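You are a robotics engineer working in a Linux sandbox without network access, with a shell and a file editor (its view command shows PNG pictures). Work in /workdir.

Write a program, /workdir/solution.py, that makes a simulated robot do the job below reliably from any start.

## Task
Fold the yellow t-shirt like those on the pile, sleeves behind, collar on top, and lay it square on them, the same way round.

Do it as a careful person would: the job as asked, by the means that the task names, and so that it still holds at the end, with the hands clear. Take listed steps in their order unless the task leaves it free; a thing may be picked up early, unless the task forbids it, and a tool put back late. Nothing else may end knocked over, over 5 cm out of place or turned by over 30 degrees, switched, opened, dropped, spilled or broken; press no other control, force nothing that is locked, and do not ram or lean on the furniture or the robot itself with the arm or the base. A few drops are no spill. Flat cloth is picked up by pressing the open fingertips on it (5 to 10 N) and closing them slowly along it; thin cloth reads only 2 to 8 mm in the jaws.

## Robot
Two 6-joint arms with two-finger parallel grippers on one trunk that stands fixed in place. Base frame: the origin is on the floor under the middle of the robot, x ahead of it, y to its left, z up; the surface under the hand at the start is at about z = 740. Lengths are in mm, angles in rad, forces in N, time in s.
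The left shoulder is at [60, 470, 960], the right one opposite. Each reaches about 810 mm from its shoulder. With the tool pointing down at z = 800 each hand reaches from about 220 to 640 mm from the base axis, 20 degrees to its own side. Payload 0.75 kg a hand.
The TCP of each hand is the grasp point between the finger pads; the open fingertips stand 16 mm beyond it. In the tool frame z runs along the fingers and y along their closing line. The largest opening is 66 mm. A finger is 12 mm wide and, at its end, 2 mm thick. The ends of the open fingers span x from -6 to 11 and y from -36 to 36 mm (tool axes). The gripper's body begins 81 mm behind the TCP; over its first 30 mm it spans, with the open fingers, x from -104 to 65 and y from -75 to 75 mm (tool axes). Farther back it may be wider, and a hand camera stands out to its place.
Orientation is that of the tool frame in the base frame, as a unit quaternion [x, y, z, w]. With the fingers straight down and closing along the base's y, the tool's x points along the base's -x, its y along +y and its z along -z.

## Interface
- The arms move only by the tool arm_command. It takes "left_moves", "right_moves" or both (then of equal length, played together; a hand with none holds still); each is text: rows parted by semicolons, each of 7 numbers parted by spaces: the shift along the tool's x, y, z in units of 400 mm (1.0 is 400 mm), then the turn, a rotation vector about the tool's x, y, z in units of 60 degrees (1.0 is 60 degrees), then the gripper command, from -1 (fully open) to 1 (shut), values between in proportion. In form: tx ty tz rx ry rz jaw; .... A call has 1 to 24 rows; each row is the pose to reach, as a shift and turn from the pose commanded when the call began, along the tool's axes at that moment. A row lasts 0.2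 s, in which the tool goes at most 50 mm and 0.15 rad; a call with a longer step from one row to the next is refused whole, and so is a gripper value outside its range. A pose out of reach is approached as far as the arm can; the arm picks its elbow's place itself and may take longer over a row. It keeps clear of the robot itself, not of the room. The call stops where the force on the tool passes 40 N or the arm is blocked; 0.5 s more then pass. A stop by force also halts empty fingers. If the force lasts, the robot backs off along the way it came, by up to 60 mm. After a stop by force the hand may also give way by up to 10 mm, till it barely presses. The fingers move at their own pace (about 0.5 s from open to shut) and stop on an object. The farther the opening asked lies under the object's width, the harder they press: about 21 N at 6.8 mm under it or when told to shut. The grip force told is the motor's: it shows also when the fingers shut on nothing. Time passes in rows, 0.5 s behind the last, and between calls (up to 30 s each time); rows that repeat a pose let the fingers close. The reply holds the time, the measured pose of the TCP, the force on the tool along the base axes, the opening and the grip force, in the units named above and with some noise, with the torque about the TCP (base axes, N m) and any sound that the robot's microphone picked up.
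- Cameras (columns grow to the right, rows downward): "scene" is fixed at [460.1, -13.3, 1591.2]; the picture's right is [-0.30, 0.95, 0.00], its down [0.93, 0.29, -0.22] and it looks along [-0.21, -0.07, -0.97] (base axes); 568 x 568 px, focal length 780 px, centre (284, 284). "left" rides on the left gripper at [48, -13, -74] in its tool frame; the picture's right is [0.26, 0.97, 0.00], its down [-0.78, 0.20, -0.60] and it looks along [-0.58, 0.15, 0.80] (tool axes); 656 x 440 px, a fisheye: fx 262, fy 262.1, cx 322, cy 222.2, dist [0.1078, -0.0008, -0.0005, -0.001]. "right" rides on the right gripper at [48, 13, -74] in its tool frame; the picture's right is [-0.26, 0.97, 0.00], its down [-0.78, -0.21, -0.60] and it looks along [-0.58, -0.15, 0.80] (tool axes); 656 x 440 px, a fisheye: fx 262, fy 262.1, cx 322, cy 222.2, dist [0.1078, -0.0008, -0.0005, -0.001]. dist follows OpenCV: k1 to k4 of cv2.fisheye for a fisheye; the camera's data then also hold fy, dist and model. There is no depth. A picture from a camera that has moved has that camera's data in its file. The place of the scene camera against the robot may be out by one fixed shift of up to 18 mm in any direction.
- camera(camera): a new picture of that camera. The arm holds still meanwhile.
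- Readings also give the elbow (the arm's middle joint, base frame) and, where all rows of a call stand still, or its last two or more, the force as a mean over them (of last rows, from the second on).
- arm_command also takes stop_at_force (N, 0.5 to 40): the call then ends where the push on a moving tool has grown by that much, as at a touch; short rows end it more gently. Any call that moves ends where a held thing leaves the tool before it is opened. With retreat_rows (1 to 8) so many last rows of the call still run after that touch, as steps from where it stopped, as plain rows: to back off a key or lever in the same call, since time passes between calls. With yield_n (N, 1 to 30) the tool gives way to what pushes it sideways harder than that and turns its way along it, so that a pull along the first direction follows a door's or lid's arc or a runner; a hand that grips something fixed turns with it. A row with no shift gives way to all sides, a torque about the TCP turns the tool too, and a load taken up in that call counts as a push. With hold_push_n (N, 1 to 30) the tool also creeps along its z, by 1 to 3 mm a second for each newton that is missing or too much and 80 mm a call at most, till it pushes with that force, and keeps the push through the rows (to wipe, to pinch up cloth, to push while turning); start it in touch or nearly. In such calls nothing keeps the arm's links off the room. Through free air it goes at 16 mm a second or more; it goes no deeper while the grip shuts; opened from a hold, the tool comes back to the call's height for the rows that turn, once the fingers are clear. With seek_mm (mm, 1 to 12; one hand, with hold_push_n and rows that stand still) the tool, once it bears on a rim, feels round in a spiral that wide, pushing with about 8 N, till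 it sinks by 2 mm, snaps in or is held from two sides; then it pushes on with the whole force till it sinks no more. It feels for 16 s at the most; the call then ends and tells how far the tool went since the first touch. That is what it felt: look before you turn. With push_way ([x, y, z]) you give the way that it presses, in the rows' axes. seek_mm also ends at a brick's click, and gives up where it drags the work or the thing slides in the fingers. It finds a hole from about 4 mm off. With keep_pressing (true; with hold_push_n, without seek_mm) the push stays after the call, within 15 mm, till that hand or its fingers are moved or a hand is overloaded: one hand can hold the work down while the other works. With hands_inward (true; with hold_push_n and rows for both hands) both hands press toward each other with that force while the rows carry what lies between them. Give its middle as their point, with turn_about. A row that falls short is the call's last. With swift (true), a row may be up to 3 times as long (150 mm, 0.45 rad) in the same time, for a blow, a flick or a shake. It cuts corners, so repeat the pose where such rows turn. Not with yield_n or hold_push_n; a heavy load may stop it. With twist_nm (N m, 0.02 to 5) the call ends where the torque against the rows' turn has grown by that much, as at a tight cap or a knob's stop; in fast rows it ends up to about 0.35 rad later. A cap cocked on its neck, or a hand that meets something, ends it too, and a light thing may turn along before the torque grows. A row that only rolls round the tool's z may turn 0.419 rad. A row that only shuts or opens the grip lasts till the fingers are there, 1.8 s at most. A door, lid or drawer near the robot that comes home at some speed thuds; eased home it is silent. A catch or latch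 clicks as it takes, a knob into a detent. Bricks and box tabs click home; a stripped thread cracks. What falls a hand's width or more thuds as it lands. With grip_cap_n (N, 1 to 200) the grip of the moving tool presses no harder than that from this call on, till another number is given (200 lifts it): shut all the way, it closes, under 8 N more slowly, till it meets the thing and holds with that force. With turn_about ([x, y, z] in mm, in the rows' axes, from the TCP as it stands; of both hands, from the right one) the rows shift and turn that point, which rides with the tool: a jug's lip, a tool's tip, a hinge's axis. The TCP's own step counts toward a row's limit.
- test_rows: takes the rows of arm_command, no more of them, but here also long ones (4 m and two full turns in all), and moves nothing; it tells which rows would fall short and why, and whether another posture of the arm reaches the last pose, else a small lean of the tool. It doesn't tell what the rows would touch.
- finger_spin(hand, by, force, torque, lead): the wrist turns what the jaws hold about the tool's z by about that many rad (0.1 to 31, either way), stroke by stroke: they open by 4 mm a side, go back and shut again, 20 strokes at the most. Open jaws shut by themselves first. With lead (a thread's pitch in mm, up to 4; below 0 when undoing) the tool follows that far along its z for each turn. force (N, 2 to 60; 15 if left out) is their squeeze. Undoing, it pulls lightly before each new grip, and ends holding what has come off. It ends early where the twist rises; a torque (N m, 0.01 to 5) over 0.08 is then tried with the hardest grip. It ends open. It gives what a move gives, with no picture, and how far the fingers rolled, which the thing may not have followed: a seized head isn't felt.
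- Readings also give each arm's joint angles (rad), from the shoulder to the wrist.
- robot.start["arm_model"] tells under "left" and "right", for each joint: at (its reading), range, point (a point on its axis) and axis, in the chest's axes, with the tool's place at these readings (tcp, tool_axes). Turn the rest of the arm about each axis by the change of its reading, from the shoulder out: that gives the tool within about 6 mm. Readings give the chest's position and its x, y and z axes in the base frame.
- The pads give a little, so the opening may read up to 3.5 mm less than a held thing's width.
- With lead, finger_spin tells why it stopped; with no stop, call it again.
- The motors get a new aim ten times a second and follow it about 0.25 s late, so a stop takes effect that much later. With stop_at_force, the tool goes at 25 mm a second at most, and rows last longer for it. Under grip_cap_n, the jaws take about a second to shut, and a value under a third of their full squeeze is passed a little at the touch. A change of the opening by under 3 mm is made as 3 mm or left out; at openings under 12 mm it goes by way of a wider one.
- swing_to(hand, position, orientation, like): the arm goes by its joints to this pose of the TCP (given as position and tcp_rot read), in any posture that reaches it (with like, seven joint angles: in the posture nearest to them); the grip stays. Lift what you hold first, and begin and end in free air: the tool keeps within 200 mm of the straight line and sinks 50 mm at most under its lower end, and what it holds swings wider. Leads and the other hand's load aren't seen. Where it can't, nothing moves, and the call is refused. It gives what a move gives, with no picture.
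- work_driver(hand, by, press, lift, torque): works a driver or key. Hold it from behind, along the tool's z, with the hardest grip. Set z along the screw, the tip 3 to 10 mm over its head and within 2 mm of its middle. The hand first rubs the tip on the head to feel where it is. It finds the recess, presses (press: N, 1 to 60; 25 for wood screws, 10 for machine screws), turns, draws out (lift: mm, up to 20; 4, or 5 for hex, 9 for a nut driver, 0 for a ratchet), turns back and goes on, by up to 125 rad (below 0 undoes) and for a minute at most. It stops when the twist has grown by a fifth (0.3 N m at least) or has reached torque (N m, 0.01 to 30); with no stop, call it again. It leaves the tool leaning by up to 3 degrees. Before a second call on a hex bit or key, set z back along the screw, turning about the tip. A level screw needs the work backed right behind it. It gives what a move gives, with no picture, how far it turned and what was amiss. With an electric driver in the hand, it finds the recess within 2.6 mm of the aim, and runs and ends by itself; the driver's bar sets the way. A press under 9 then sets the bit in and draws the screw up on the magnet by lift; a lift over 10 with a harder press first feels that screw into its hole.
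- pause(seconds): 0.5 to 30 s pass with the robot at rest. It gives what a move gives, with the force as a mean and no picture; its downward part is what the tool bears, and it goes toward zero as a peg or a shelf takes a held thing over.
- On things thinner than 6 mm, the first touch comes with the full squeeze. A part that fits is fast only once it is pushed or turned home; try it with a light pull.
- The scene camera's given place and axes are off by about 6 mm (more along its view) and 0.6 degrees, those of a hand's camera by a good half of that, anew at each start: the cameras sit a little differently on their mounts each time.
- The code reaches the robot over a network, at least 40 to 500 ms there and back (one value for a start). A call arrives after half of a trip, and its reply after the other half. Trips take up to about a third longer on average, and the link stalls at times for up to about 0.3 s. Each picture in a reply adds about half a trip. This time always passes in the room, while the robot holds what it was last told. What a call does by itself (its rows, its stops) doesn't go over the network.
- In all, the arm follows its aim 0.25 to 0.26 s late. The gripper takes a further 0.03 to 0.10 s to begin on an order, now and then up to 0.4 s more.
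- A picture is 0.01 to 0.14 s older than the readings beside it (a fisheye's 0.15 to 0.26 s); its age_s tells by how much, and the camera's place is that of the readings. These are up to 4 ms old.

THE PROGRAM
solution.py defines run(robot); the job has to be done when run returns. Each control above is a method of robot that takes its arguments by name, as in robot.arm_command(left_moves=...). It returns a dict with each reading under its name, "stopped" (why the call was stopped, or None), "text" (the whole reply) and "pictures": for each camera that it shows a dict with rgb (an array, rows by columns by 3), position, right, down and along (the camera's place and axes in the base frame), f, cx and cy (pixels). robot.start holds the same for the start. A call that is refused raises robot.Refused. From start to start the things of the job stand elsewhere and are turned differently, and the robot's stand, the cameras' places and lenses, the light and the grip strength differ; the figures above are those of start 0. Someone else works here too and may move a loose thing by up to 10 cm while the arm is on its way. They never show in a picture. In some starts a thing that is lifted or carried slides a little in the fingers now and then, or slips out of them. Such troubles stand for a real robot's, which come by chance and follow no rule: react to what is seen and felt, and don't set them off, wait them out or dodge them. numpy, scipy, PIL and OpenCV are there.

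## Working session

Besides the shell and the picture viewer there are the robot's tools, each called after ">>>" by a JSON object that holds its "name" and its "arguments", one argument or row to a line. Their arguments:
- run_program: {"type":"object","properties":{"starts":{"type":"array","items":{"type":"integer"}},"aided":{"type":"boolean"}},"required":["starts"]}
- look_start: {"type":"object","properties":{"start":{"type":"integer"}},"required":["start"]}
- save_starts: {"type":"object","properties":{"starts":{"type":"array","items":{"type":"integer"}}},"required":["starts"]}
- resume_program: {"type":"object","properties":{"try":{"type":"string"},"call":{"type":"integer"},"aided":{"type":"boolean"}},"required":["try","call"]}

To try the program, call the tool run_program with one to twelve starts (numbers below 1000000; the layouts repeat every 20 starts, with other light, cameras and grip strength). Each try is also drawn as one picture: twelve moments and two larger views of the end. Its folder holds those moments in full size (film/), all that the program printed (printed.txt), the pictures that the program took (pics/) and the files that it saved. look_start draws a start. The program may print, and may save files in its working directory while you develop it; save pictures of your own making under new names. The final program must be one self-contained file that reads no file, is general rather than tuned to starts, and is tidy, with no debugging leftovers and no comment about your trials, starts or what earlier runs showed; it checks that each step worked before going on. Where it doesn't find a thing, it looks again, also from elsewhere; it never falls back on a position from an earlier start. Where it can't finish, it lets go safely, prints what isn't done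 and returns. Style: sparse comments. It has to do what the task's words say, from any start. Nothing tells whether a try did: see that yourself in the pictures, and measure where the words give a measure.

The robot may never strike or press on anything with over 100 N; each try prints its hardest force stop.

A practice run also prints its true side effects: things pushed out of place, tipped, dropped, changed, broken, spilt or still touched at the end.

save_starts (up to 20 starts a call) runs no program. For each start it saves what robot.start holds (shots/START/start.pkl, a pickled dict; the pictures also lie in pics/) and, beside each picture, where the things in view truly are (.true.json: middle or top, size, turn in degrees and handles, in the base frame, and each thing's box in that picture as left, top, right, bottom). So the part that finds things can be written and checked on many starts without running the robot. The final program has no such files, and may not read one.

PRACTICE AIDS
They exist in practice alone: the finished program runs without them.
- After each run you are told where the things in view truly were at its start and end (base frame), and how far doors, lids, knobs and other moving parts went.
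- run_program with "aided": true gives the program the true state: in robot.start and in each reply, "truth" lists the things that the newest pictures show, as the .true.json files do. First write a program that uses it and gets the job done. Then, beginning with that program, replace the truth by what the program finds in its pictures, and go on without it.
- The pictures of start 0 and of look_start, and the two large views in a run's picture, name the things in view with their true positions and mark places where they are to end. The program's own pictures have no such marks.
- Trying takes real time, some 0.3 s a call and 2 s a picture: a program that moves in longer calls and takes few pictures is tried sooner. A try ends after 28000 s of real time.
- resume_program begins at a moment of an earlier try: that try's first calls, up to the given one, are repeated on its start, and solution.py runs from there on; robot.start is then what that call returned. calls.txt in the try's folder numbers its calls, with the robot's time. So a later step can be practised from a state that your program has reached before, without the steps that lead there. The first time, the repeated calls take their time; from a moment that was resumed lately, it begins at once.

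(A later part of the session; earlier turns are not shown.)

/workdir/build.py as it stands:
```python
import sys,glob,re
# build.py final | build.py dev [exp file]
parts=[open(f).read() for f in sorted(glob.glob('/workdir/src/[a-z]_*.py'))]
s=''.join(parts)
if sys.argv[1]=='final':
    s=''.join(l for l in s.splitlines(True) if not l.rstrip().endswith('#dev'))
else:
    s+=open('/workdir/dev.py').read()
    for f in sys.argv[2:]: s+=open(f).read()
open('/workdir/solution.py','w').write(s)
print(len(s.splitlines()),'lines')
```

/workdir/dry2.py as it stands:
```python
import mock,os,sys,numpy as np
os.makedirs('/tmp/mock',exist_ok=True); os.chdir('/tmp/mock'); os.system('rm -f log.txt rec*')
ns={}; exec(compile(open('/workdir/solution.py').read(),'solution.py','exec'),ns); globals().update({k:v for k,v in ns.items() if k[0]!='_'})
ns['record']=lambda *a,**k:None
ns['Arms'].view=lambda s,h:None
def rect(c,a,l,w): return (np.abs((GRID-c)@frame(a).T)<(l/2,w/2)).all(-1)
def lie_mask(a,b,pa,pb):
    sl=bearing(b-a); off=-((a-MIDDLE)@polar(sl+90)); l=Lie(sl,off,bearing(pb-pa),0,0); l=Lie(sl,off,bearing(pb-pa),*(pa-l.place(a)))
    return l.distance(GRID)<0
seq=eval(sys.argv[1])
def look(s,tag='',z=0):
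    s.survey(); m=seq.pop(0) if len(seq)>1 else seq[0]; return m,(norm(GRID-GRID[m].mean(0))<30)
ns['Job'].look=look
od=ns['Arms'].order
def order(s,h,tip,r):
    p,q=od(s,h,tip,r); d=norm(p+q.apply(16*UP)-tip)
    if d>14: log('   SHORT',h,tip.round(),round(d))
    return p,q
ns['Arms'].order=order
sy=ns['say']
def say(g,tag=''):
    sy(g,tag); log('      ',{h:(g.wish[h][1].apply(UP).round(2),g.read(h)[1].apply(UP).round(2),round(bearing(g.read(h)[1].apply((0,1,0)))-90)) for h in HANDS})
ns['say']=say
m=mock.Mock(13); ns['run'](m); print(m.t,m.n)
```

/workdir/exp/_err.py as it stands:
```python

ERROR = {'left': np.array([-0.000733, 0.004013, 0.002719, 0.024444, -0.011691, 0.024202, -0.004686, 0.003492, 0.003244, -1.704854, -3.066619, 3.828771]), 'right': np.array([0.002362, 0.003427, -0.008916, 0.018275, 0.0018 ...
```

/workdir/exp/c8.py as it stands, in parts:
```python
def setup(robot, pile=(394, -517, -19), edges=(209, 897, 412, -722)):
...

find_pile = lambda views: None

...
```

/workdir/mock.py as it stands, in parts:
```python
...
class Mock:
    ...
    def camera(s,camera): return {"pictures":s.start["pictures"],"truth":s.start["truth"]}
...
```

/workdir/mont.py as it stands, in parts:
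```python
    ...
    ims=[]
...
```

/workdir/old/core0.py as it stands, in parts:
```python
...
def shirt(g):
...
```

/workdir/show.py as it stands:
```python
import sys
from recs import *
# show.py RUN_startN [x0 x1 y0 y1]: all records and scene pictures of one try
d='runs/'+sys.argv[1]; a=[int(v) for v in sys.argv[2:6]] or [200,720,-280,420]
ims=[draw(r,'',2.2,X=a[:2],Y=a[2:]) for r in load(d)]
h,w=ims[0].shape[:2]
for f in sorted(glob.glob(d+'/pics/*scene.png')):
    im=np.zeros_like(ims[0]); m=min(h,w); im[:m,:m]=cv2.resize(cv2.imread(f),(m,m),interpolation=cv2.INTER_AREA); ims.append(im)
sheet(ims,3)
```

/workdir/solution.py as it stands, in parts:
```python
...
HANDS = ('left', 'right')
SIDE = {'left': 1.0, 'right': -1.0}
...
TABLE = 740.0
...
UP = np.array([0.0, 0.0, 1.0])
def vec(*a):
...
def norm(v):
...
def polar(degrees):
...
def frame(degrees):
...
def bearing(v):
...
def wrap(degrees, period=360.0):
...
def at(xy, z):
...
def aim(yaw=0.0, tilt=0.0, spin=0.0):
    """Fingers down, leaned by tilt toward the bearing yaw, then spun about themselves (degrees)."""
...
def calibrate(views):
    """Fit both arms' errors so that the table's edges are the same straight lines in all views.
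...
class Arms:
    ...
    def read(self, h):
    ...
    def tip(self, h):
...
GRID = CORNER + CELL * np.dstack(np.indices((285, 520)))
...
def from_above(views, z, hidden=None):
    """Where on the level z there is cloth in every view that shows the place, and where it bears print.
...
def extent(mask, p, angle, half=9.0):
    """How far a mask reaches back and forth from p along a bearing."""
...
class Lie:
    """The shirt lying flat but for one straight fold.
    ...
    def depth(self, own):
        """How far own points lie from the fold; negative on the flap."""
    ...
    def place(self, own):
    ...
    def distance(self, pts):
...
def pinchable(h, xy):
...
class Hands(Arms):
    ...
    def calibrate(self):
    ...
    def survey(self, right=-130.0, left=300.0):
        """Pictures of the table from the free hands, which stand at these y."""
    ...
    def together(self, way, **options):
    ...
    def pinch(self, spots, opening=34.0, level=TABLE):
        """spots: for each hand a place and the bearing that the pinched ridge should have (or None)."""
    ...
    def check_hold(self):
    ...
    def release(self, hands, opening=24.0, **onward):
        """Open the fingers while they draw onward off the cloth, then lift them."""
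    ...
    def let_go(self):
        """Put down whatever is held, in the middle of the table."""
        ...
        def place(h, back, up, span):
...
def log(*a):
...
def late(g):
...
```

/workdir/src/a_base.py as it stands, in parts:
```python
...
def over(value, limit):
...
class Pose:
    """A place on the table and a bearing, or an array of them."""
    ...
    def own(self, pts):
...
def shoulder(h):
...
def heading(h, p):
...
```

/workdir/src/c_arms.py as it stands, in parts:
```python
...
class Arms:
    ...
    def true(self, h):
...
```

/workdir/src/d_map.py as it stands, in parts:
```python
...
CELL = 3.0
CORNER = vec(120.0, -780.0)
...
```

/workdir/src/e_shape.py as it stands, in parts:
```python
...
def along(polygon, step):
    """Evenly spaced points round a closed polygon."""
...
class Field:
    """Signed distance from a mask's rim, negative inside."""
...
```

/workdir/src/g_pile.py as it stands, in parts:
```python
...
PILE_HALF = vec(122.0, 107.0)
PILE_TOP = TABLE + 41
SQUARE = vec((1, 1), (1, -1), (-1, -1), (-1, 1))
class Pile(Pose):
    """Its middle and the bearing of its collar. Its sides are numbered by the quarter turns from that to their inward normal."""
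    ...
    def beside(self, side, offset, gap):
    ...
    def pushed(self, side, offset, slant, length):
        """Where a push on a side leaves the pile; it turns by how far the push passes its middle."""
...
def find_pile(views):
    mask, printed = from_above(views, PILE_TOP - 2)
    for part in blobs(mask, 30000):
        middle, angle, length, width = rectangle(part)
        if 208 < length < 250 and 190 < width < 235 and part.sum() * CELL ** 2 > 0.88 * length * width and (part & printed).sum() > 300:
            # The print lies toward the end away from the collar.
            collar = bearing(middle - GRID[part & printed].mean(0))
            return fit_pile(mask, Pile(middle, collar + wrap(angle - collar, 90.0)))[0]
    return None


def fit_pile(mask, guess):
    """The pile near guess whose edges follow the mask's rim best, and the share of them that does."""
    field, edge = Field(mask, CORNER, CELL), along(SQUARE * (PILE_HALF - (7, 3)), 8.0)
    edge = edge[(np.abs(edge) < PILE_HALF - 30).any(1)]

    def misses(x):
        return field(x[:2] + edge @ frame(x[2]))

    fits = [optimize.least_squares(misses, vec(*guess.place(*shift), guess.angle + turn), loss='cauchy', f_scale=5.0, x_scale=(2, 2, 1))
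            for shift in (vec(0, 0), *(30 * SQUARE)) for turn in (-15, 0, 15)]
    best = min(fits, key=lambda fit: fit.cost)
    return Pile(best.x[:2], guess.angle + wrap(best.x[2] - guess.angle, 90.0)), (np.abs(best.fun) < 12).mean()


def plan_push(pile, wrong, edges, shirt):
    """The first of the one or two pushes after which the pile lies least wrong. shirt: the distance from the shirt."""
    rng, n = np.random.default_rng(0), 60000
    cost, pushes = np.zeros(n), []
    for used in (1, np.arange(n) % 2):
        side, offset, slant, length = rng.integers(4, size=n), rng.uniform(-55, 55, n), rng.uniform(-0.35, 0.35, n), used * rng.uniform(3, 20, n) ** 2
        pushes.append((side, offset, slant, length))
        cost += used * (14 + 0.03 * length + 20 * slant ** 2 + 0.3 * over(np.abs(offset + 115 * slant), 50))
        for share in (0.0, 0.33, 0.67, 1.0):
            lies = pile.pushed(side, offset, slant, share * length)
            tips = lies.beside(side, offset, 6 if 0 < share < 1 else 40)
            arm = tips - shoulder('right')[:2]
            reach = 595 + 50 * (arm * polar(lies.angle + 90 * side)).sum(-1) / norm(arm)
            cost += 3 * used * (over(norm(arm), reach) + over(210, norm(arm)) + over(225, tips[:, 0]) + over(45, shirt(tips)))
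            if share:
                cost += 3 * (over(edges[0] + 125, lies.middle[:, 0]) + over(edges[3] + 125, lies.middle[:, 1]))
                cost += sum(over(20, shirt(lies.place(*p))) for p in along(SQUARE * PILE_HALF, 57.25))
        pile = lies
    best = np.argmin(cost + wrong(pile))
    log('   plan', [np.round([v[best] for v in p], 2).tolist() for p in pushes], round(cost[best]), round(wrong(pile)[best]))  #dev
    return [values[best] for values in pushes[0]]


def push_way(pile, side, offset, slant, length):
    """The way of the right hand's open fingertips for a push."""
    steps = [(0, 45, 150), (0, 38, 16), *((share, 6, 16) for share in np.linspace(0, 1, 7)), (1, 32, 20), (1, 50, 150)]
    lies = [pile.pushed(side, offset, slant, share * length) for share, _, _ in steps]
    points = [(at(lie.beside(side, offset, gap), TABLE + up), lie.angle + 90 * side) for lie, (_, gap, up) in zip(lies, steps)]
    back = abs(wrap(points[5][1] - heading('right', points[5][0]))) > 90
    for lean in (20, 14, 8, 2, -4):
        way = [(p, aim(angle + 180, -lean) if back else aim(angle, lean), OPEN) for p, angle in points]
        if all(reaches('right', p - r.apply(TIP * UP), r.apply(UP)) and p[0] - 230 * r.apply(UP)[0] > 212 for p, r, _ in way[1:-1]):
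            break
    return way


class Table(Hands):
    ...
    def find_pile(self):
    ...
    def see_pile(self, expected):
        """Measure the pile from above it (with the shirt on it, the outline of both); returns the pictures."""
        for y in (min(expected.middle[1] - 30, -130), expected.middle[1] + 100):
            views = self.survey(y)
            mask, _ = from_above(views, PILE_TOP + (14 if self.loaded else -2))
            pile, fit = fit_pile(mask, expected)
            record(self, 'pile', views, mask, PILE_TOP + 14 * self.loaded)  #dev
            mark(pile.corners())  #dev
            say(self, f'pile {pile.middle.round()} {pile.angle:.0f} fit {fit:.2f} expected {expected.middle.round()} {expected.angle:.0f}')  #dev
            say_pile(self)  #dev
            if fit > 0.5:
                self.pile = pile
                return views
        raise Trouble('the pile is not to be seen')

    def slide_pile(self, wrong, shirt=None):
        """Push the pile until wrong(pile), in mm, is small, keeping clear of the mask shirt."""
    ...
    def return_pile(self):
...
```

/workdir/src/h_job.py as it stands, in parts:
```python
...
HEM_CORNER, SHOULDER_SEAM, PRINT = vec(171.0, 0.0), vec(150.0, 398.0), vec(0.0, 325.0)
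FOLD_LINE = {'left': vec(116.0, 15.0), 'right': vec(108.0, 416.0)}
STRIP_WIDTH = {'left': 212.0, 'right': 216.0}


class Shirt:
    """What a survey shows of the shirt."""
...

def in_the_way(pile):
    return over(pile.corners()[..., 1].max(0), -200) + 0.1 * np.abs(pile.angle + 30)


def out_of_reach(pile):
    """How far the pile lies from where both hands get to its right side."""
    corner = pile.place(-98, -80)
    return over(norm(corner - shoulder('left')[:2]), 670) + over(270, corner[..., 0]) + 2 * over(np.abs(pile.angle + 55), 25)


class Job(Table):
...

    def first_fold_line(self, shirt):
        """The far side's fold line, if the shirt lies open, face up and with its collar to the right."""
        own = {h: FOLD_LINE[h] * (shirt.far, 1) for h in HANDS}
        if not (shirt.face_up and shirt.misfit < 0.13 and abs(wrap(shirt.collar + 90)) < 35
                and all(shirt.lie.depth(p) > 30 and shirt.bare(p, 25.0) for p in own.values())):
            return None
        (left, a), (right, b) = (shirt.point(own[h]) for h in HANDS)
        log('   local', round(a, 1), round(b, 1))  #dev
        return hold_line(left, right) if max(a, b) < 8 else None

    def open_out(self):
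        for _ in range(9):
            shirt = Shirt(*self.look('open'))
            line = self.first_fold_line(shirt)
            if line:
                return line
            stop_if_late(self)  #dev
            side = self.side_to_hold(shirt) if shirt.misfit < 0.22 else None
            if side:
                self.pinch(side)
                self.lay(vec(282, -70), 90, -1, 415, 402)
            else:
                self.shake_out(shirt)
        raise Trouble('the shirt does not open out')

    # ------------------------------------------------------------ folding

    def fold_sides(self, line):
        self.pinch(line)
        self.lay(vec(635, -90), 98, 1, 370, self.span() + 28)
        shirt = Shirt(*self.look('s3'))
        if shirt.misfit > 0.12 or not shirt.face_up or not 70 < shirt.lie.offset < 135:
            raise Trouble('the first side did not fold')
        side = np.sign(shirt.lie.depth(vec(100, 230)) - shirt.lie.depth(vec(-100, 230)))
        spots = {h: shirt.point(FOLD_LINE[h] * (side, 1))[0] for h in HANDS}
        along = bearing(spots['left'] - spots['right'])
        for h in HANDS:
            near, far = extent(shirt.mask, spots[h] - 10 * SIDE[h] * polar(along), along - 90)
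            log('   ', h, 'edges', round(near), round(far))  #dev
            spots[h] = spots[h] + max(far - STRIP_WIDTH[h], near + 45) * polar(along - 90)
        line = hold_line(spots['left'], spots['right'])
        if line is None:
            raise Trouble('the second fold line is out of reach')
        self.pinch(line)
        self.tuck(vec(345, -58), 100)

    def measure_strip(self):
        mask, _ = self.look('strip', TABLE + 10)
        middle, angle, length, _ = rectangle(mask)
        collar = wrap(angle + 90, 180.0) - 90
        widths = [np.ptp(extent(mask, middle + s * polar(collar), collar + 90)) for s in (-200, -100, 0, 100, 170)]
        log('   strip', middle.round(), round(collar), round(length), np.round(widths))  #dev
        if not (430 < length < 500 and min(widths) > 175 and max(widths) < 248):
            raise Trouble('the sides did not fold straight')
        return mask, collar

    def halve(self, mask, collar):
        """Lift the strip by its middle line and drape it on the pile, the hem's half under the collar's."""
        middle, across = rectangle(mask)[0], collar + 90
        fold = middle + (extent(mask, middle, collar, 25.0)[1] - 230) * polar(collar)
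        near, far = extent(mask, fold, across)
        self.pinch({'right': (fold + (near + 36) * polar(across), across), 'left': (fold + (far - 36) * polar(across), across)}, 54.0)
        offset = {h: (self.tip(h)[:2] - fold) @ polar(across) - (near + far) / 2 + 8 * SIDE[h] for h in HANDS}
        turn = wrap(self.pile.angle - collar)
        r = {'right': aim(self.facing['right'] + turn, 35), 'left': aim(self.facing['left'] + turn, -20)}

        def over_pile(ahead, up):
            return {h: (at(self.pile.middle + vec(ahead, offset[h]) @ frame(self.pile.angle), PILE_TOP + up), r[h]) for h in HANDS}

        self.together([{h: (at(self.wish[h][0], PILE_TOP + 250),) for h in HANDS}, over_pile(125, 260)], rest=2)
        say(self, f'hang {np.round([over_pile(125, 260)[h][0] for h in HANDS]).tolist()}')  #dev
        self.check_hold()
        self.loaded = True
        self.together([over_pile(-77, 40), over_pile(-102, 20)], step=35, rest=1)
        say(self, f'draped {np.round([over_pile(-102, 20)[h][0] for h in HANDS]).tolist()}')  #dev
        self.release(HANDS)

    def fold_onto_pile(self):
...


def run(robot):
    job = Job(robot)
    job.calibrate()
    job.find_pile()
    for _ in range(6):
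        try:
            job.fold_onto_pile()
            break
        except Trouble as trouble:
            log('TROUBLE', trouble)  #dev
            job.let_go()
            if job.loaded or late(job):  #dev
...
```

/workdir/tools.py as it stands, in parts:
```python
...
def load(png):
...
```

```bash
cd /workdir && python - <<'E'
s=open('src/g_pile.py').read()
s=s.replace("mask, printed = from_above(views, PILE_TOP - 2)","mask, printed = from_above(views, PILE_TOP - 10)")
s=s.replace("(14 if self.loaded else -2)","(10 if self.loaded else -10)").replace("PILE_TOP + 14 * self.loaded","PILE_TOP - 10 + 20 * self.loaded")
s=s.replace("PILE_HALF - (7, 3)","PILE_HALF - (9, 3)")
open('src/g_pile.py','w').write(s)
s=open('src/h_job.py').read()
a=s.index('    # ------------------------------------------------------------ folding')
s=s[:a]+'''    # ------------------------------------------------------------ folding

    def halve(self, line):
        """Lift the shirt by its middle line and drape it on the table, the hem's half under the collar's."""
        self.pinch(line)
        span, turn = self.span() + 14, 45 - bearing(self.tip('left') - self.tip('right'))
        fold = Pose(vec(288, 160), -45.0)

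        def pose(ahead, up, less=0):
            return {h: (at(fold.place(ahead, (h == 'left') * (span - less)), TABLE + up), Rot.from_euler('z', turn, degrees=True) * self.wish[h][1]) for h in HANDS}

        self.together([{h: (self.wish[h][0] + 70 * UP,) for h in HANDS}, pose(150, 275), pose(302, 290), pose(302, 250),
                       pose(52, 30), pose(12, 14), pose(0, 10, 14)], step=40, rest=1)
        say(self, 'halved')  #dev
        self.check_hold()
        self.release(HANDS)

    def measure_half(self):
        """The halved shirt's outline, and the middle of its fold with the bearing of the collar."""
        mask, printed = self.look('half', TABLE + 8)
        fold = fold_edge(mask, printed, -45.0)
        return mask, fold

    def fold_sides(self, fold):
        """Hang the halved shirt from its right side's fold line and lay it on the pile so that both sides come under it."""
        r = {'left': aim(0, 25), 'right': aim(180, 22)}
        self.pinch({h: (fold.place(*SIDE_LINE[h]), Rot.from_euler('z', fold.angle, degrees=True) * r[h]) for h in HANDS}, 50.0)
        ahead = {h: fold.own(self.tip(h)[:2])[0] - 5 * SIDE[h] - 118 for h in HANDS}

        def over_pile(aside, up):
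            return {h: (at(self.pile.place(ahead[h], aside), PILE_TOP + up), Rot.from_euler('z', self.pile.angle, degrees=True) * r[h]) for h in HANDS}

        self.together([{h: (at(self.wish[h][0][:2] + aside * polar(fold.angle + 90), z),) for h in HANDS} for aside, z in ((20, TABLE + 80), (120, PILE_TOP + 330))]
                      + [over_pile(-75, 365)], rest=3)
        say(self, f'hang {np.round([over_pile(-75, 365)[h][0] for h in HANDS]).tolist()}')  #dev
        self.check_hold()
        self.loaded = True
        self.together([over_pile(135, 155)], step=35, rest=1)
        say(self, f'turn {np.round([over_pile(135, 155)[h][0] for h in HANDS]).tolist()}')  #dev
        self.together([over_pile(*p) for p in ((90, 160), (30, 120), (-45, 45), (-78, 22))], step=30, rest=1)
        say(self, f'laid {np.round([over_pile(-78, 22)[h][0] for h in HANDS]).tolist()}')  #dev
        self.release(HANDS)

    def fold_onto_pile(self):
        self.slide_pile(in_the_way)
        self.halve(self.open_out())
        self.slide_pile(out_of_reach, self.measure_half()[0])
        self.fold_sides(self.measure_half()[1])
        self.see_pile(self.pile)


def run(robot):
    job = Job(robot)
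    job.calibrate()
    job.find_pile()
    for _ in range(6):
        try:
            job.fold_onto_pile()
            break
        except Trouble as trouble:
            log('TROUBLE', trouble)  #dev
            job.let_go()
            if job.loaded or late(job):  #dev
                break  #dev
    job.return_pile()
'''
s=s.replace('''FOLD_LINE = {'left': vec(116.0, 15.0), 'right': vec(108.0, 416.0)}
STRIP_WIDTH = {'left': 212.0, 'right': 216.0}
''','''WAIST = 240.0
SIDE_LINE = {'left': (22.0, -84.0), 'right': (182.0, -82.0)}
''')
a=s.index('    def first_fold_line'); b=s.index('    def open_out')
s=s[:a]+'''    def middle_line(self, shirt):
        """The ends of the line that halves the shirt, if it lies open, face up and with its collar to the right."""
        if not (shirt.face_up and shirt.misfit < 0.13 and abs(wrap(shirt.collar + 90)) < 35
                and all(shirt.lie.depth(vec(u, v)) > 0 for u in (-100, 100) for v in (20, 420))):
            return None
        line = Pose(shirt.lie.place(vec(0, WAIST)), shirt.collar + 90)
        near, far = extent(shirt.mask, line.middle, line.angle)
        spots = {'left': line.place(min(far, 175) - 24, 0), 'right': line.place(max(near, -175) + 24, 0)}
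        if not all(pinchable(h, spots[h]) for h in HANDS):
            return None
        return {'left': (spots['left'], line.angle), 'right': (spots['right'], aim(line.angle, -10))}

'''+s[b:]
s=s.replace("self.first_fold_line(shirt)","self.middle_line(shirt)")
s=s.replace('''def in_the_way(pile):''','''def fold_edge(mask, printed, angle):
    """The middle of the folded edge behind the print, and the bearing from there to the collar."""
    pose, across = Pose(GRID[printed].mean(0), angle), np.arange(-75.0, 76, 15)
    for _ in range(3):
        slope, back = np.polyfit(across, [extent(mask, pose.place(0, u), pose.angle, 6.0)[0] for u in across], 1)
        pose = Pose(pose.middle, pose.angle - np.degrees(np.arctan(slope)))
    pose = Pose(pose.place(back, 0), pose.angle)
    log('    fold', pose.middle.round(), round(pose.angle), 'print', round(-back), 'length', round(extent(mask, pose.middle, pose.angle, 70.0)[1]),  #dev
        [np.round(extent(mask, pose.place(s, 0), pose.angle + 90)).astype(int).tolist() for s in (15, 40, 80, 120, 160, 185, 215)])  #dev
    return pose


def in_the_way(pile):''')
open('src/h_job.py','w').write(s)
s=open('exp/c8.py').read()
s=s[:s.index('find_pile = lambda')]
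open('exp/c9.py','w').write(s)
open('exp/r38.py','w').write('''

def run(robot):
    g = setup(robot, (397, -521, -20))
    g.halve(g.middle_line(Shirt(*g.look('flat'))))
    g.slide_pile(out_of_reach, g.measure_half()[0])
    g.fold_sides(g.measure_half()[1])
    g.robot.camera(camera='scene')
    g.see_pile(g.pile)
    g.return_pile()
''')
open('dry3.py','w').write('''import mock,os,sys,numpy as np
os.makedirs('/tmp/mock',exist_ok=True); os.chdir('/tmp/mock'); os.system('rm -f log.txt rec*')
ns={}; exec(compile(open('/workdir/solution.py').read(),'solution.py','exec'),ns); globals().update({k:v for k,v in ns.items() if k[0]!='_'})
ns['record']=lambda *a,**k:None; ns['truth_of']=lambda *a:[]
ns['Arms'].view=lambda s,h:None
def rect(c,a,l,w): return (np.abs((GRID-c)@frame(a).T)<(l/2,w/2)).all(-1)
flat=Lie(90,133,-86,283,95); F=Pose(vec(288,160)+120*polar(45),-45)
half=rect(F.place(118,0),-45,236,340)|rect(F.place(110,0),-45,130,500)
seq=[(flat.distance(GRID)<0,norm(GRID-flat.place(PRINT))<40),(half,norm(GRID-F.place(75,0))<40)]
def look(s,tag='',z=0):
    s.survey(); return seq.pop(0) if len(seq)>1 else seq[0]
ns['Job'].look=look
def see(s,e):
    s.survey(); s.pile=e; log('  pile',e.middle.round(),round(e.angle))
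ns['Job'].see_pile=see
od=ns['Arms'].order
def order(s,h,tip,r):
    p,q=od(s,h,tip,r); d=norm(p+q.apply(16*UP)-tip)
    if d>18: log('   SHORT',h,tip.round(),round(d))
    return p,q
ns['Arms'].order=order
sy=ns['say']
def say(g,tag=''):
    sy(g,tag); log('      ',{h:(g.wish[h][1].apply(UP).round(2),g.read(h)[1].apply(UP).round(2),round(bearing(g.read(h)[1].apply((0,1,0)))-90)) for h in HANDS})
ns['say']=say
if __name__=='__main__':
    m=mock.Mock(13); ns['run'](m); print(m.t,m.n)
''')
E
python build.py dev exp/_err.py exp/c9.py exp/r38.py && time python dry3.py && cut -c1-220 /tmp/mock/log.txt
```

```text
1181 lines
139.99999999999997 49
sync left x
sync right x
   lie [ 90. 130. -86. 284.  95.] misfit 0.011 up True collar -86
[9.8 4s] down | l [557 109 722] d[0 0 0] F[0 0 0] w33.9999 | r [304  79 723] d[0 0 0] F[-1  0  0] w33.9999
       {'left': (array([ 0.21,  0.01, -0.98]), array([ 0.19,  0.  , -0.98]), 6), 'right': (array([-0.17, -0.01, -0.98]), array([-0.1 ,  0.11, -0.99]), 0)}
[11.8 4s] pinched | l [557 109 713] d[0 0 0] F[0 0 0] w4.0 | r [304  79 714] d[0 0 0] F[-1  0  0] w4.0
       {'left': (array([ 0.21,  0.01, -0.98]), array([ 0.19,  0.  , -0.98]), 6), 'right': (array([-0.17, -0.01, -0.98]), array([-0.1 ,  0.12, -0.99]), 1)}
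[20.0 4s] halved | l [468 340 750] d[0 0 0] F[0 0 0] w4.0 | r [288 159 750] d[0 0 0] F[-1  0  0] w4.0
       {'left': (array([ 0.15,  0.14, -0.98]), array([ 0.14,  0.13, -0.98]), 45), 'right': (array([-0.13, -0.12, -0.98]), array([ 0.07,  0.37, -0.93]), 42)}
    fold [372. 245.] -45 print 76 length 236 [[-171, 171], [-249, 250], [-249, 250], [-249, 250], [-249, 250], [-171, 171], [-171, 171]]
   plan [[1.0, -29.28, -0.15, 75.65], [1.0, 10.44, 0.16, 337.92]] 42 0
  pile [ 418. -448.] 6
   plan [[1.0, 5.55, 0.26, 306.79], [1.0, -40.13, -0.08, 0.0]] 25 0
  pile [ 508. -168.] -71
    fold [372. 245.] -45 print 76 length 236 [[-171, 171], [-249, 250], [-249, 250], [-249, 250], [-249, 250], [-171, 171], [-171, 171]]
[62.4 8s] down | l [323 176 730] d[0 0 0] F[0 0 0] w49.99995 | r [438  52 721] d[0 0 0] F[-1  0  0] w49.99995
       {'left': (array([ 0.3 , -0.3 , -0.91]), array([ 0.19, -0.18, -0.97]), -42), 'right': (array([-0.26,  0.26, -0.93]), array([-0.1 ,  0.47, -0.88]), -229)}
[64.4 8s] pinched | l [323 176 722] d[0 0 0] F[0 0 0] w4.0 | r [438  52 712] d[0 0 0] F[-1  0  0] w4.0
       {'left': (array([ 0.3 , -0.3 , -0.91]), array([ 0.18, -0.17, -0.97]), -42), 'right': (array([-0.26,  0.26, -0.93]), array([-0.09,  0.49, -0.87]), -229)}
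[71.2 8s] hang [[401.0, -90.0, 1146.0], [460.0, -259.0, 1146.0]] | l [ 401  -90 1145] d[0 0 0] F[0 0 0] w4.0 | r [ 460 -259 1146] d[0 0 0] F[-1  0  0] w4.0
       {'left': (array([ 0.14, -0.4 , -0.91]), array([ 0.3 , -0.7 , -0.65]), -69), 'right': (array([-0.12,  0.35, -0.93]), array([-0.11,  0.34, -0.93]), -255)}
[73.8 8s] turn [[600.0, -21.0, 936.0], [659.0, -190.0, 936.0]] | l [599 -20 935] d[0 0 0] F[0 0 0] w4.0 | r [ 658 -190  936] d[0 0 0] F[-1  0  0] w4.0
       {'left': (array([ 0.14, -0.4 , -0.91]), array([ 0.38, -0.64, -0.67]), -68), 'right': (array([-0.12,  0.35, -0.93]), array([ 0.25,  0.51, -0.82]), -255)}
[76.8 8s] laid [[399.0, -91.0, 803.0], [458.0, -260.0, 803.0]] | l [399 -91 803] d[0 0 0] F[0 0 0] w4.0 | r [ 458 -260  803] d[0 0 0] F[-1  0  0] w4.0
       {'left': (array([ 0.14, -0.4 , -0.91]), array([ 0.12, -0.41, -0.91]), -69), 'right': (array([-0.12,  0.35, -0.93]), array([-0.13,  0.34, -0.93]), -254)}
  pile [ 508. -168.] -71
   plan [[0.0, -45.77, -0.14, 32.08], [0.0, 40.68, -0.17, 326.28]] 51 240
  pile [ 518. -199.] -56
   plan [[0.0, 51.29, -0.2, 391.03], [3.0, -33.54, -0.28, 67.99]] 98 142
  pile [ 420. -555.] -132
   plan [[2.0, -28.51, -0.27, 184.67], [3.0, -15.7, -0.09, 141.78]] 42 29
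  pile [ 465. -387.] -48
   plan [[3.0, -37.12, 0.11, 155.2], [3.0, -49.3, 0.16, 0.0]] 19 0
  pile [ 396. -525.] -19
real	0m12.575s
user	0m12.577s
sys	0m0.183s
```

```bash
cd /workdir && python - <<'E'
s=open('src/h_job.py').read()
s=s.replace("    return over(norm(corner - shoulder('left')[:2]), 670) + over(270, corner[..., 0]) + 2 * over(np.abs(pile.angle + 55), 25)",
"    return over(norm(corner - shoulder('left')[:2]), 670) + over(270, corner[..., 0]) + 0.5 * over(pile.middle[..., 0], 420) + over(np.abs(pile.angle + 45), 12)")
open('src/h_job.py','w').write(s)
E
cat > t6.py <<'E'
from tools import *
def rect(c,a,l,w): return (np.abs((GRID-c)@frame(a).T)<(l/2,w/2)).all(-1)
F=Pose(vec(288,160)+135*polar(45),-45)
half=Field(rect(F.place(118,0),-45,236,340)|rect(F.place(110,0),-45,130,500),CORNER,CELL)
rng=np.random.default_rng(1)
def slide(p,wrong,gap,edges):
    out=[]
    for k in range(7):
        if wrong(p)<14: break
        push=plan_push(p,wrong,edges,gap); p=p.pushed(*push); L=push[3]
        p=Pile(p.middle+rng.normal(0,3+0.03*L,2),p.angle+rng.normal(0,1+0.012*L)); out.append(f'{push[0]}:{L:.0f}')
    return p,f"{out} -> {p.middle.round()} {p.angle:.0f} w{wrong(p):.0f}"
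for n in range(20):
    T=[]
    for c in ('right','scene','left'):
        T=T or [t for t in json.load(open(f'shots/{n}/pics/000_{c}.true.json'))['things'] if t['name'].startswith('folded')]
    if not T: continue
    t=max(T,key=lambda t:t['centre'][2]); home=Pile(vec(*t['centre'][:2]),t['yaw']+90)
    edges=vec(230,850,450,min(-519,home.middle[1]-170))
    p,a=slide(home,in_the_way,lambda p:999.0,edges); p,b=slide(p,out_of_reach,half,edges)
    p,c=slide(p,lambda pile: over(norm(pile.middle - home.middle), 4) + 1.5 * over(np.abs(wrap(pile.angle - home.angle)), 4),lambda p:999.0,edges)
    print(n,home.middle,home.angle,'|',a,'|',b,'|',c)
E
time python t6.py
```

```text
1 [ 398. -517.] -18.0 | [] -> [ 398. -517.] -18 w1 | ['1:210', '2:138'] -> [ 386. -200.] -57 w5 | ['0:81', '3:230'] -> [ 395. -506.] -19 w7
2 [ 425. -337.] -10.0 | [] -> [ 425. -337.] -10 w2 | ['1:84', '2:80'] -> [ 397. -198.] -55 w0 | ['0:80', '3:71'] -> [ 421. -327.] -9 w6
3 [ 399. -302.] -14.0 | ['3:57'] -> [ 366. -364.] -29 w0 | ['1:179', '2:10'] -> [ 432. -185.] -57 w6 | ['0:164', '2:134', '3:31'] -> [ 398. -303.] -11 w0
4 [ 466. -347.] -4.0 | [] -> [ 466. -347.] -4 w3 | ['1:86', '2:105'] -> [ 415. -195.] -57 w0 | ['0:90', '3:86'] -> [ 473. -340.] -3 w6
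5 [ 479. -408.] -9.0 | [] -> [ 479. -408.] -9 w2 | ['1:79', '2:168'] -> [ 417. -204.] -57 w8 | ['0:90', '3:137'] -> [ 469. -408.] -9 w6
6 [ 417. -376.] -11.0 | [] -> [ 417. -376.] -11 w2 | ['1:114', '2:108'] -> [ 415. -185.] -58 w1 | ['0:90', '3:39', '3:89', '2:22'] -> [ 421. -382.] -12 w3
7 [ 391. -498.] 9.0 | [] -> [ 391. -498.] 9 w4 | ['1:301'] -> [ 403. -184.] -50 w0 | ['0:99', '3:236'] -> [ 405. -494.] 8 w10
8 [ 498. -317.] -6.0 | [] -> [ 498. -317.] -6 w5 | ['3:76', '2:204'] -> [ 384. -201.] -66 w9 | ['0:170'] -> [ 499. -328.] -4 w7
10 [ 469. -354.] 19.0 | [] -> [ 469. -354.] 19 w5 | ['1:193', '1:9', '1:9', '1:9', '1:9', '1:9', '2:9'] -> [ 523. -141.] -61 w56 | ['0:120', '0:9', '0:9', '1:9', '0:9', '0:9', '1:9'] -> [ 644. -181.] 15 w242
11 [ 415. -292.] -2.0 | ['3:76'] -> [ 395. -366.] -30 w0 | ['1:126', '2:86'] -> [ 422. -191.] -60 w4 | ['0:164', '2:83', '0:15'] -> [ 415. -291.] -6 w0
12 [ 476. -235.] 7.0 | ['3:126'] -> [ 473. -360.] -27 w0 | ['2:178'] -> [ 385. -194.] -69 w12 | ['0:119', '1:52'] -> [ 478. -232.] 4 w0
13 [ 425. -195.] 8.0 | ['3:168'] -> [ 398. -353.] -32 w2 | ['1:126', '2:68'] -> [ 423. -191.] -59 w3 | ['2:63', '0:68', '3:10', '1:9', '1:9', '3:11', '1:10'] -> [ 443. -192.] 12 w14
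14 [ 460. -315.] 3.0 | [] -> [ 460. -315.] 3 w3 | ['1:159', '1:9', '1:9', '1:10', '1:9', '1:9', '1:9'] -> [ 530. -135.] -56 w55 | ['0:96', '1:9', '1:9', '1:9', '1:9', '1:9', '0:9'] -> [ 588. -171.] 0 w189
17 [ 395. -525.] -20.0 | [] -> [ 395. -525.] -20 w1 | ['1:154', '1:174'] -> [ 431. -202.] -61 w14 | ['0:196', '0:139', '2:20', '1:9', '3:9', '1:10'] -> [ 400. -522.] -28 w8
18 [ 420. -462.] -25.0 | [] -> [ 420. -462.] -25 w0 | ['1:119', '2:186', '2:23'] -> [ 427. -182.] -60 w6 | ['0:196', '0:118', '1:15', '3:9', '1:10'] -> [ 425. -458.] -34 w11
real	1m25.336s
user	1m25.432s
sys	0m0.072s
```

```bash
cd /workdir && python - <<'E'
s=open('src/g_pile.py').read()
a=s.index('def plan_push'); b=s.index('def push_way')
s=s[:a]+'''def push_cost(pile, push, edges, shirt):
    """What speaks against a push, in mm. shirt: gives the distance from the shirt."""
    side, offset, slant, length = push
    cost = 14 + 0.03 * length + 20 * slant ** 2 + 0.3 * over(np.abs(offset + 115 * slant), 50)
    for share in (0.0, 0.5, 1.0):
        lies = pile.pushed(side, offset, slant, share * length)
        tips = lies.beside(side, offset, 6 if share == 0.5 else 36)
        arm, (x, y) = tips - shoulder('right')[:2], lies.middle.T
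        reach = 590 + 60 * over((arm * polar(lies.angle + 90 * side)).sum(-1) / norm(arm), 0)
        cost += 3 * (over(norm(arm), reach) + over(210, norm(arm)) + over(225, tips[:, 0]) + over(45, shirt(tips)))
        if share:
            cost += 3 * (over(edges[0] + 125, x) + over(x, 505) + over(edges[3] + 125, y))
            cost += sum(over(20, shirt(lies.place(*p))) for p in along(SQUARE * PILE_HALF, 76.34))
    return np.where(length > 0, cost, 0.0)


def plan_push(pile, wrong, edges, shirt):
    """The first of up to three pushes after which the pile lies least wrong, by a random search."""
    rng, n = np.random.default_rng(0), 12000
    low, high = vec(-55, -0.35, -200)[:, None], vec(55, 0.35, 380)[:, None]
    sides, numbers = rng.integers(4, size=(3, n)), rng.uniform(low, high, (3, 3, n))
    for spread in (0.2, 0.15, 0.1, 0.07, 0.04, 0.02, 0.01):
        lies, cost, lengths = pile, 0.0, np.maximum(numbers[:, 2], vec(15, 0, 0)[:, None])
        pushes = [(sides[k], *numbers[k, :2], lengths[k]) for k in range(3)]
        for push in pushes:
            cost = cost + push_cost(lies, push, edges, shirt)
            lies = lies.pushed(*push)
        cost += wrong(lies) + over(40, lengths[0]) * lengths[1:].any(0)
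        best = np.argsort(cost)[:n // 30]
        sides, numbers = (np.tile(a[..., best], 30) for a in (sides, numbers))
        numbers[..., len(best):] += spread * (high - low) * rng.normal(size=(3, 3, n - len(best)))
        numbers = np.clip(numbers, low, high)
    log('   plan', [np.round([v[best[0]] for v in p], 2).tolist() for p in pushes if p[3][best[0]]], round(cost[best[0]]))  #dev
    return [values[best[0]] for values in pushes[0]]


'''+s[b:]
open('src/g_pile.py','w').write(s)
E
time python t6.py
```

```text
1 [ 398. -517.] -18.0 | [] -> [ 398. -517.] -18 w1 | ['1:256', '2:110'] -> [ 412. -188.] -56 w0 | ['0:96', '3:266'] -> [ 402. -513.] -12 w5
2 [ 425. -337.] -10.0 | [] -> [ 425. -337.] -10 w2 | ['1:74', '2:82'] -> [ 395. -204.] -57 w0 | ['0:86', '3:69'] -> [ 420. -328.] -12 w6
3 [ 399. -302.] -14.0 | ['3:56'] -> [ 366. -362.] -30 w0 | ['1:189'] -> [ 438. -176.] -52 w9 | ['0:181', '2:130', '2:18'] -> [ 397. -304.] -10 w0
4 [ 466. -347.] -4.0 | [] -> [ 466. -347.] -4 w3 | ['1:66', '2:122'] -> [ 390. -211.] -57 w6 | ['0:122', '3:49'] -> [ 469. -339.] -4 w5
5 [ 479. -408.] -9.0 | [] -> [ 479. -408.] -9 w2 | ['1:107', '2:142'] -> [ 403. -210.] -54 w13 | ['0:160', '3:65'] -> [ 478. -403.] -14 w2
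6 [ 417. -376.] -11.0 | [] -> [ 417. -376.] -11 w2 | ['1:117', '2:89'] -> [ 394. -200.] -60 w3 | ['0:109', '3:100'] -> [ 413. -368.] -8 w5
7 [ 391. -498.] 9.0 | [] -> [ 391. -498.] 9 w4 | ['1:308'] -> [ 430. -196.] -63 w10 | ['0:112', '3:222'] -> [ 394. -510.] 2 w14
8 [ 498. -317.] -6.0 | [] -> [ 498. -317.] -6 w5 | ['1:71', '2:98'] -> [ 420. -184.] -56 w0 | ['0:120', '3:42'] -> [ 499. -309.] -13 w8
10 [ 469. -354.] 19.0 | [] -> [ 469. -354.] 19 w5 | ['1:127', '2:74'] -> [ 422. -191.] -55 w1 | ['0:73', '3:120'] -> [ 471. -356.] 14 w2
11 [ 415. -292.] -2.0 | ['3:75'] -> [ 402. -364.] -31 w0 | ['1:110', '2:90'] -> [ 402. -201.] -58 w1 | ['0:116', '2:53', '2:15'] -> [ 412. -288.] -7 w3
12 [ 476. -235.] 7.0 | ['3:123'] -> [ 447. -350.] -32 w6 | ['2:137', '1:59'] -> [ 418. -194.] -58 w1 | ['0:103', '1:39'] -> [ 480. -241.] 6 w3
13 [ 425. -195.] 8.0 | ['3:164'] -> [ 410. -354.] -30 w0 | ['1:88', '2:101'] -> [ 394. -202.] -59 w2 | ['0:109', '1:102'] -> [ 429. -193.] 9 w1
14 [ 460. -315.] 3.0 | [] -> [ 460. -315.] 3 w3 | ['1:67', '2:84'] -> [ 399. -195.] -57 w0 | ['0:105', '3:45'] -> [ 465. -303.] -0 w9
17 [ 395. -525.] -20.0 | [] -> [ 395. -525.] -20 w1 | ['1:268', '2:103'] -> [ 400. -202.] -57 w1 | ['0:107', '3:257', '3:15'] -> [ 383. -530.] -17 w10
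18 [ 420. -462.] -25.0 | [] -> [ 420. -462.] -25 w0 | ['1:201', '2:109'] -> [ 414. -194.] -60 w3 | ['0:177', '3:130'] -> [ 427. -477.] -22 w12
real	0m52.688s
user	0m52.755s
sys	0m0.109s
```

```bash
cd /workdir && python build.py dev exp/_err.py exp/c9.py exp/r38.py && python dry3.py && grep -E "SHORT|plan|pile" /tmp/mock/log.txt | cut -c1-200
```

```text
1194 lines
105.6 39
   plan [[1.0, -50.24, 0.14, 121.86], [1.0, 14.72, 0.27, 212.15]] 40
  pile [ 389. -400.] 12
   plan [[1.0, 16.51, 0.24, 217.23]] 22
  pile [ 419. -191.] -56
  pile [ 419. -191.] -56
   plan [[0.0, -36.15, -0.12, 81.52], [3.0, -13.54, 0.1, 280.25]] 39
  pile [ 475. -251.] -25
   plan [[3.0, -12.91, 0.08, 276.31]] 22
  pile [ 398. -517.] -17
```

>>> {"name": "resume_program", "arguments": {
  "try": "026_start17",
  "call": 106,
  "aided": true
}}

```text
start 17: the program crashed; ended at 259 s after 29 calls; force stops 1, the hardest at 40 N; side effects: sports pile was pushed out of place; picture: runs/043_start17/film.png
truly, at the start (base frame, mm): yellow t-shirt middle [498.0, -98.0, 775.0], its own corners (two of the hem, then the upper outer ends) [[424.0, -66.0, 742.0], [502.0, -76.0, 741.0], [479.0, -197.0, 741.0], [467.0, -9.0, 743.0]], the middle of its top edge [566.0, -180.0, 742.0], 17% lying open; folded yellow t-shirt middle [395.0, -525.0, 771.0], turned -110.0 degrees; folded yellow t-shirt middle [405.0, -523.0, 750.0], turned -112.0 degrees
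truly, at the end (base frame, mm): yellow t-shirt middle [447.0, 170.0, 749.0], its own corners (two of the hem, then the upper outer ends) [[641.0, 210.0, 742.0], [417.0, 11.0, 741.0], [359.0, 35.0, 745.0], [592.0, 304.0, 741.0]], the middle of its top edge [504.0, 81.0, 746.0], 49% lying open; folded yellow t-shirt middle [407.0, -225.0, 750.0], turned -132.0 degrees; folded yellow t-shirt middle [411.0, -208.0, 771.0], turned -126.0 degrees
Traceback (most recent call last):
  File "solution.py", line 1190, in run
    g.slide_pile(out_of_reach, g.measure_half()[0])
    ~~~~~~~~~~~~^^^^^^^^^^^^^^^^^^^^^^^^^^^^^^^^^^^
  File "solution.py", line 862, in slide_pile
    self.must({'right': way[2:]}, step=28)
    ~~~~~~~~~^^^^^^^^^^^^^^^^^^^^^^^^^^^^^
  File "solution.py", line 360, in must
    raise Trouble(self.now['stopped'] or 'an arm did not get to its place')
<run_path>.Trouble: stopped in row 15 (right hand): the force on the tool passed its limit at 40 N (the readings are from after the stop); the commanded pose is now the measured one
```

```bash
cd /workdir && cut -c1-230 runs/043_start17/log.txt | tail -22; tail -5 runs/043_start17/calls.txt | cut -c1-300; python show.py 043_start17 180 720 -480 420
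```

```text
sync left stopped in row 2 (left hand): the force on the tool changed by as much as was asked; the commanded pose now lies on the row's line, as far along as the tool got
sync right stopped in row 1 (right hand): the force on the tool changed by as much as was asked; the commanded pose now lies on the row's line, as far along as the tool got
[202.4 17s] look 0 flat area 143 | l [ 271  297 1233] d[ 1 -3 -2] F[ 4 -5 10] w0.0 | r [ 271 -128 1227] d[ 1  2 -8] F[3 6 4] w0.0
     own [[561, 351, 744], [286, 334, 752], [373, -14, 741], [683, -7, 746]] neck [433, -110, 742] open 0.81 top 767.0
   lie [ 90. 133. -86. 284.  95.] misfit 0.059 up True collar -86
[212.2 28s] down | l [565 103 742] d[ 4 -5 19] F[-6  5 15] w33.9 | r [308  87 744] d[ 4  7 21] F[-2 -4 13] w33.9
     own [[564, 349, 744], [285, 335, 752], [373, -12, 741], [684, -7, 745]] neck [431, -109, 742] open 0.81 top 767.0
[214.4 38s] pinched | l [569 103 742] d[ 8 -5 18] F[ 2 -2 16] w5.9 | r [310  89 742] d[ 6 10 19] F[-3 -6 10] w3.1
     own [[576, 335, 743], [288, 334, 751], [373, 3, 741], [682, -9, 745]] neck [427, -97, 742] open 0.78 top 766.0
[223.2 79s] halved | l [472 344 743] d[ 0  0 -7] F[ 9 -4 -1] w2.0 | r [292 159 754] d[5 0 4] F[ -6 -16   4] w3.1
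     own [[641, 210, 742], [417, 11, 741], [357, 38, 746], [592, 304, 741]] neck [504, 82, 746] open 0.48 top 773.0
[230.9 94s] look 1 half area 84 | l [ 271  297 1233] d[ 2 -3 -2] F[ 4 -4  9] w0.0 | r [ 269 -128 1226] d[-1  3 -9] F[2 3 0] w0.0
     own [[641, 210, 742], [417, 11, 741], [359, 35, 745], [592, 304, 741]] neck [504, 81, 746] open 0.49 top 773.0
    fold [368. 252.] -43 print 66 length 249 [[-163, 165], [-174, 169], [-192, 199], [-215, 211], [-184, 208], [-167, 194], [-151, 166]]
   plan [[1.0, -54.3, 0.03, 136.93], [1.0, 47.99, 0.02, 233.94]] 39
[247.8 113s] pile [ 400. -394.] 25 fit 1.00 expected [ 379. -390.] 32 | l [ 271  297 1233] d[ 1 -3 -2] F[ 5 -5 10] w0.0 | r [ 270 -424 1227] d[ 0 -5 -8] F[ 1 -1 -4] w0.0
     own [[641, 210, 742], [417, 11, 741], [359, 35, 745], [592, 304, 741]] neck [504, 81, 746] open 0.49 top 773.0
      true pile []
   plan [[1.0, 30.96, 0.15, 222.79]] 21
   ODD stopped in row 15 (right hand): the force on the tool passed its limit at 40 N (the readings are from after the stop); the commanded pose is now the measured one {'stopped in row 15 (right hand)': 'the force on the tool pas
131 247.8 s arm_command
132 248.0 s camera
133 248.5 s camera
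134 255.0 s arm_command
135 258.7 s arm_command
```

View /workdir/runs/043_start17/film.png

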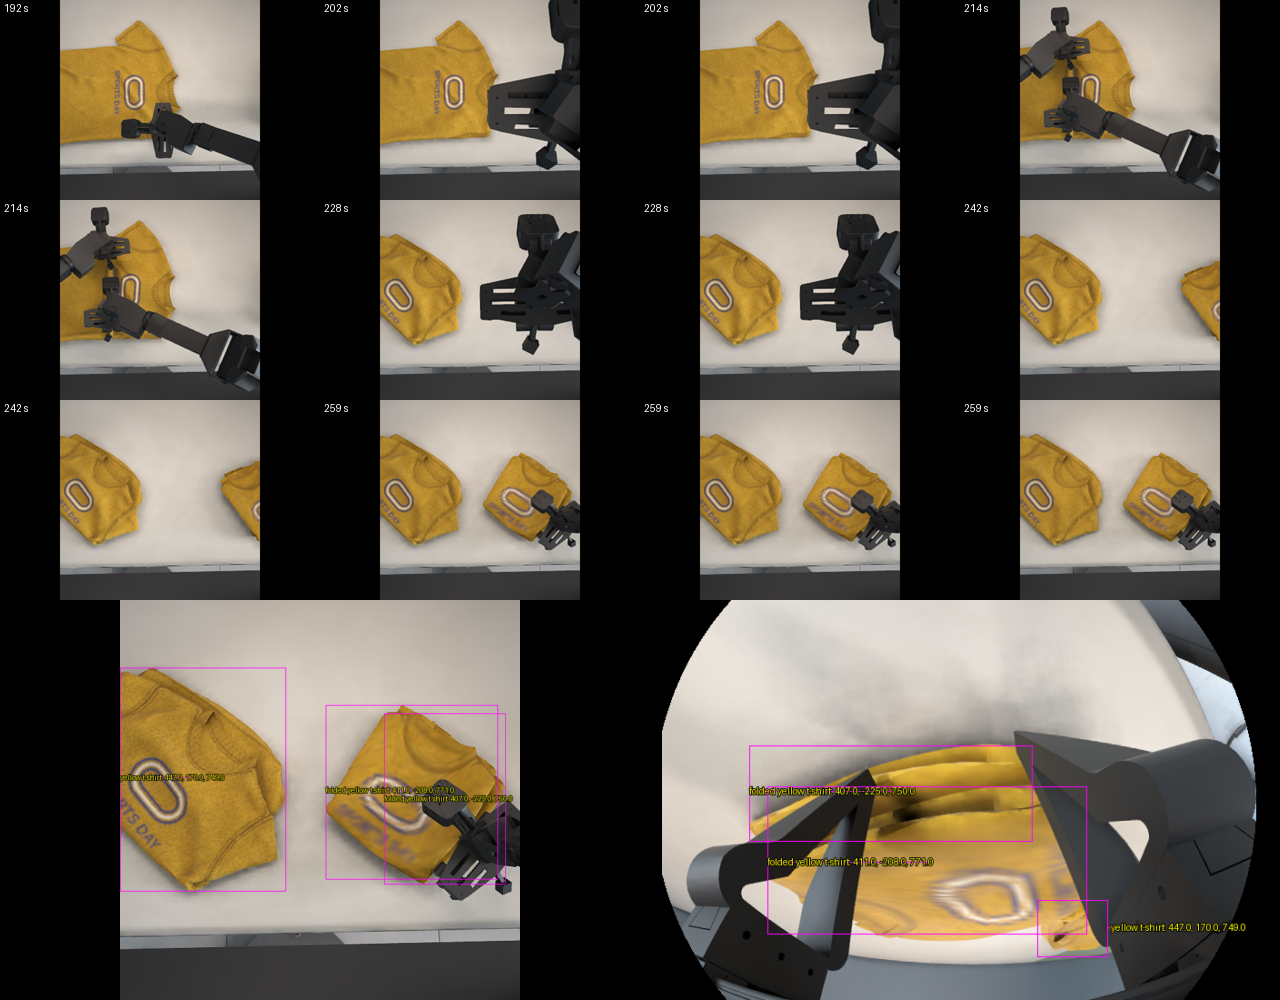

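```bash
cd /workdir && grep -A0 "ODD" runs/043_start17/log.txt | cut -c150-700; ls runs/043_start17/pics | tail -3; python - <<'E'
from tools import *
import pickle
f=open('runs/043_start17/sent.pkl','rb'); L=[]
while True:
    try: L.append(pickle.load(f))
    except EOFError: break
for t,s,j in L[-4:]: print(t,s['right'][0].round(),Rot.from_quat(s['right'][1]).apply(UP).round(2))
for p,r,j in push_way(Pile(vec(400,-394),25),1,30.96,0.15,222.79): print(p.round(),r.apply(UP).round(2),round(heading('right',p)))
E
cp runs/043_start17/film/11_259s.png v/a.png
```

```text
ow the measured one {'stopped in row 15 (right hand)': 'the force on the tool passed its limit at 40 N (the readings are from after the stop); the commanded pose is now the measured one'}
164_left.png
165_right.json
165_right.png
242.5 [ 508. -504.  903.] [-0.19  0.27 -0.94]
245.3 [ 251. -424. 1164.] [-0.05 -0.02 -1.  ]
247.8 [ 264. -424. 1248.] [ 0.38 -0.02 -0.93]
255.0 [ 431. -543.  771.] [-0.07  0.11 -0.99]
[ 436. -545.  890.] [-0.06  0.13 -0.99] -11
[ 433. -538.  756.] [-0.06  0.13 -0.99] -10
[ 420. -509.  756.] [-0.06  0.13 -0.99] -6
[ 376. -478.  756.] [-0.03  0.14 -0.99] -1
[ 341. -437.  756.] [ 0.    0.14 -0.99] 7
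[ 316. -389.  756.] [ 0.03  0.14 -0.99] 18
[ 302. -337.  756.] [ 0.06  0.12 -0.99] 29
[ 300. -283.  756.] [ 0.09  0.11 -0.99] 38
[ 310. -231.  756.] [ 0.11  0.08 -0.99] 44
[ 290. -246.  760.] [ 0.11  0.08 -0.99] 44
[ 276. -257.  890.] [ 0.11  0.08 -0.99] 45
```

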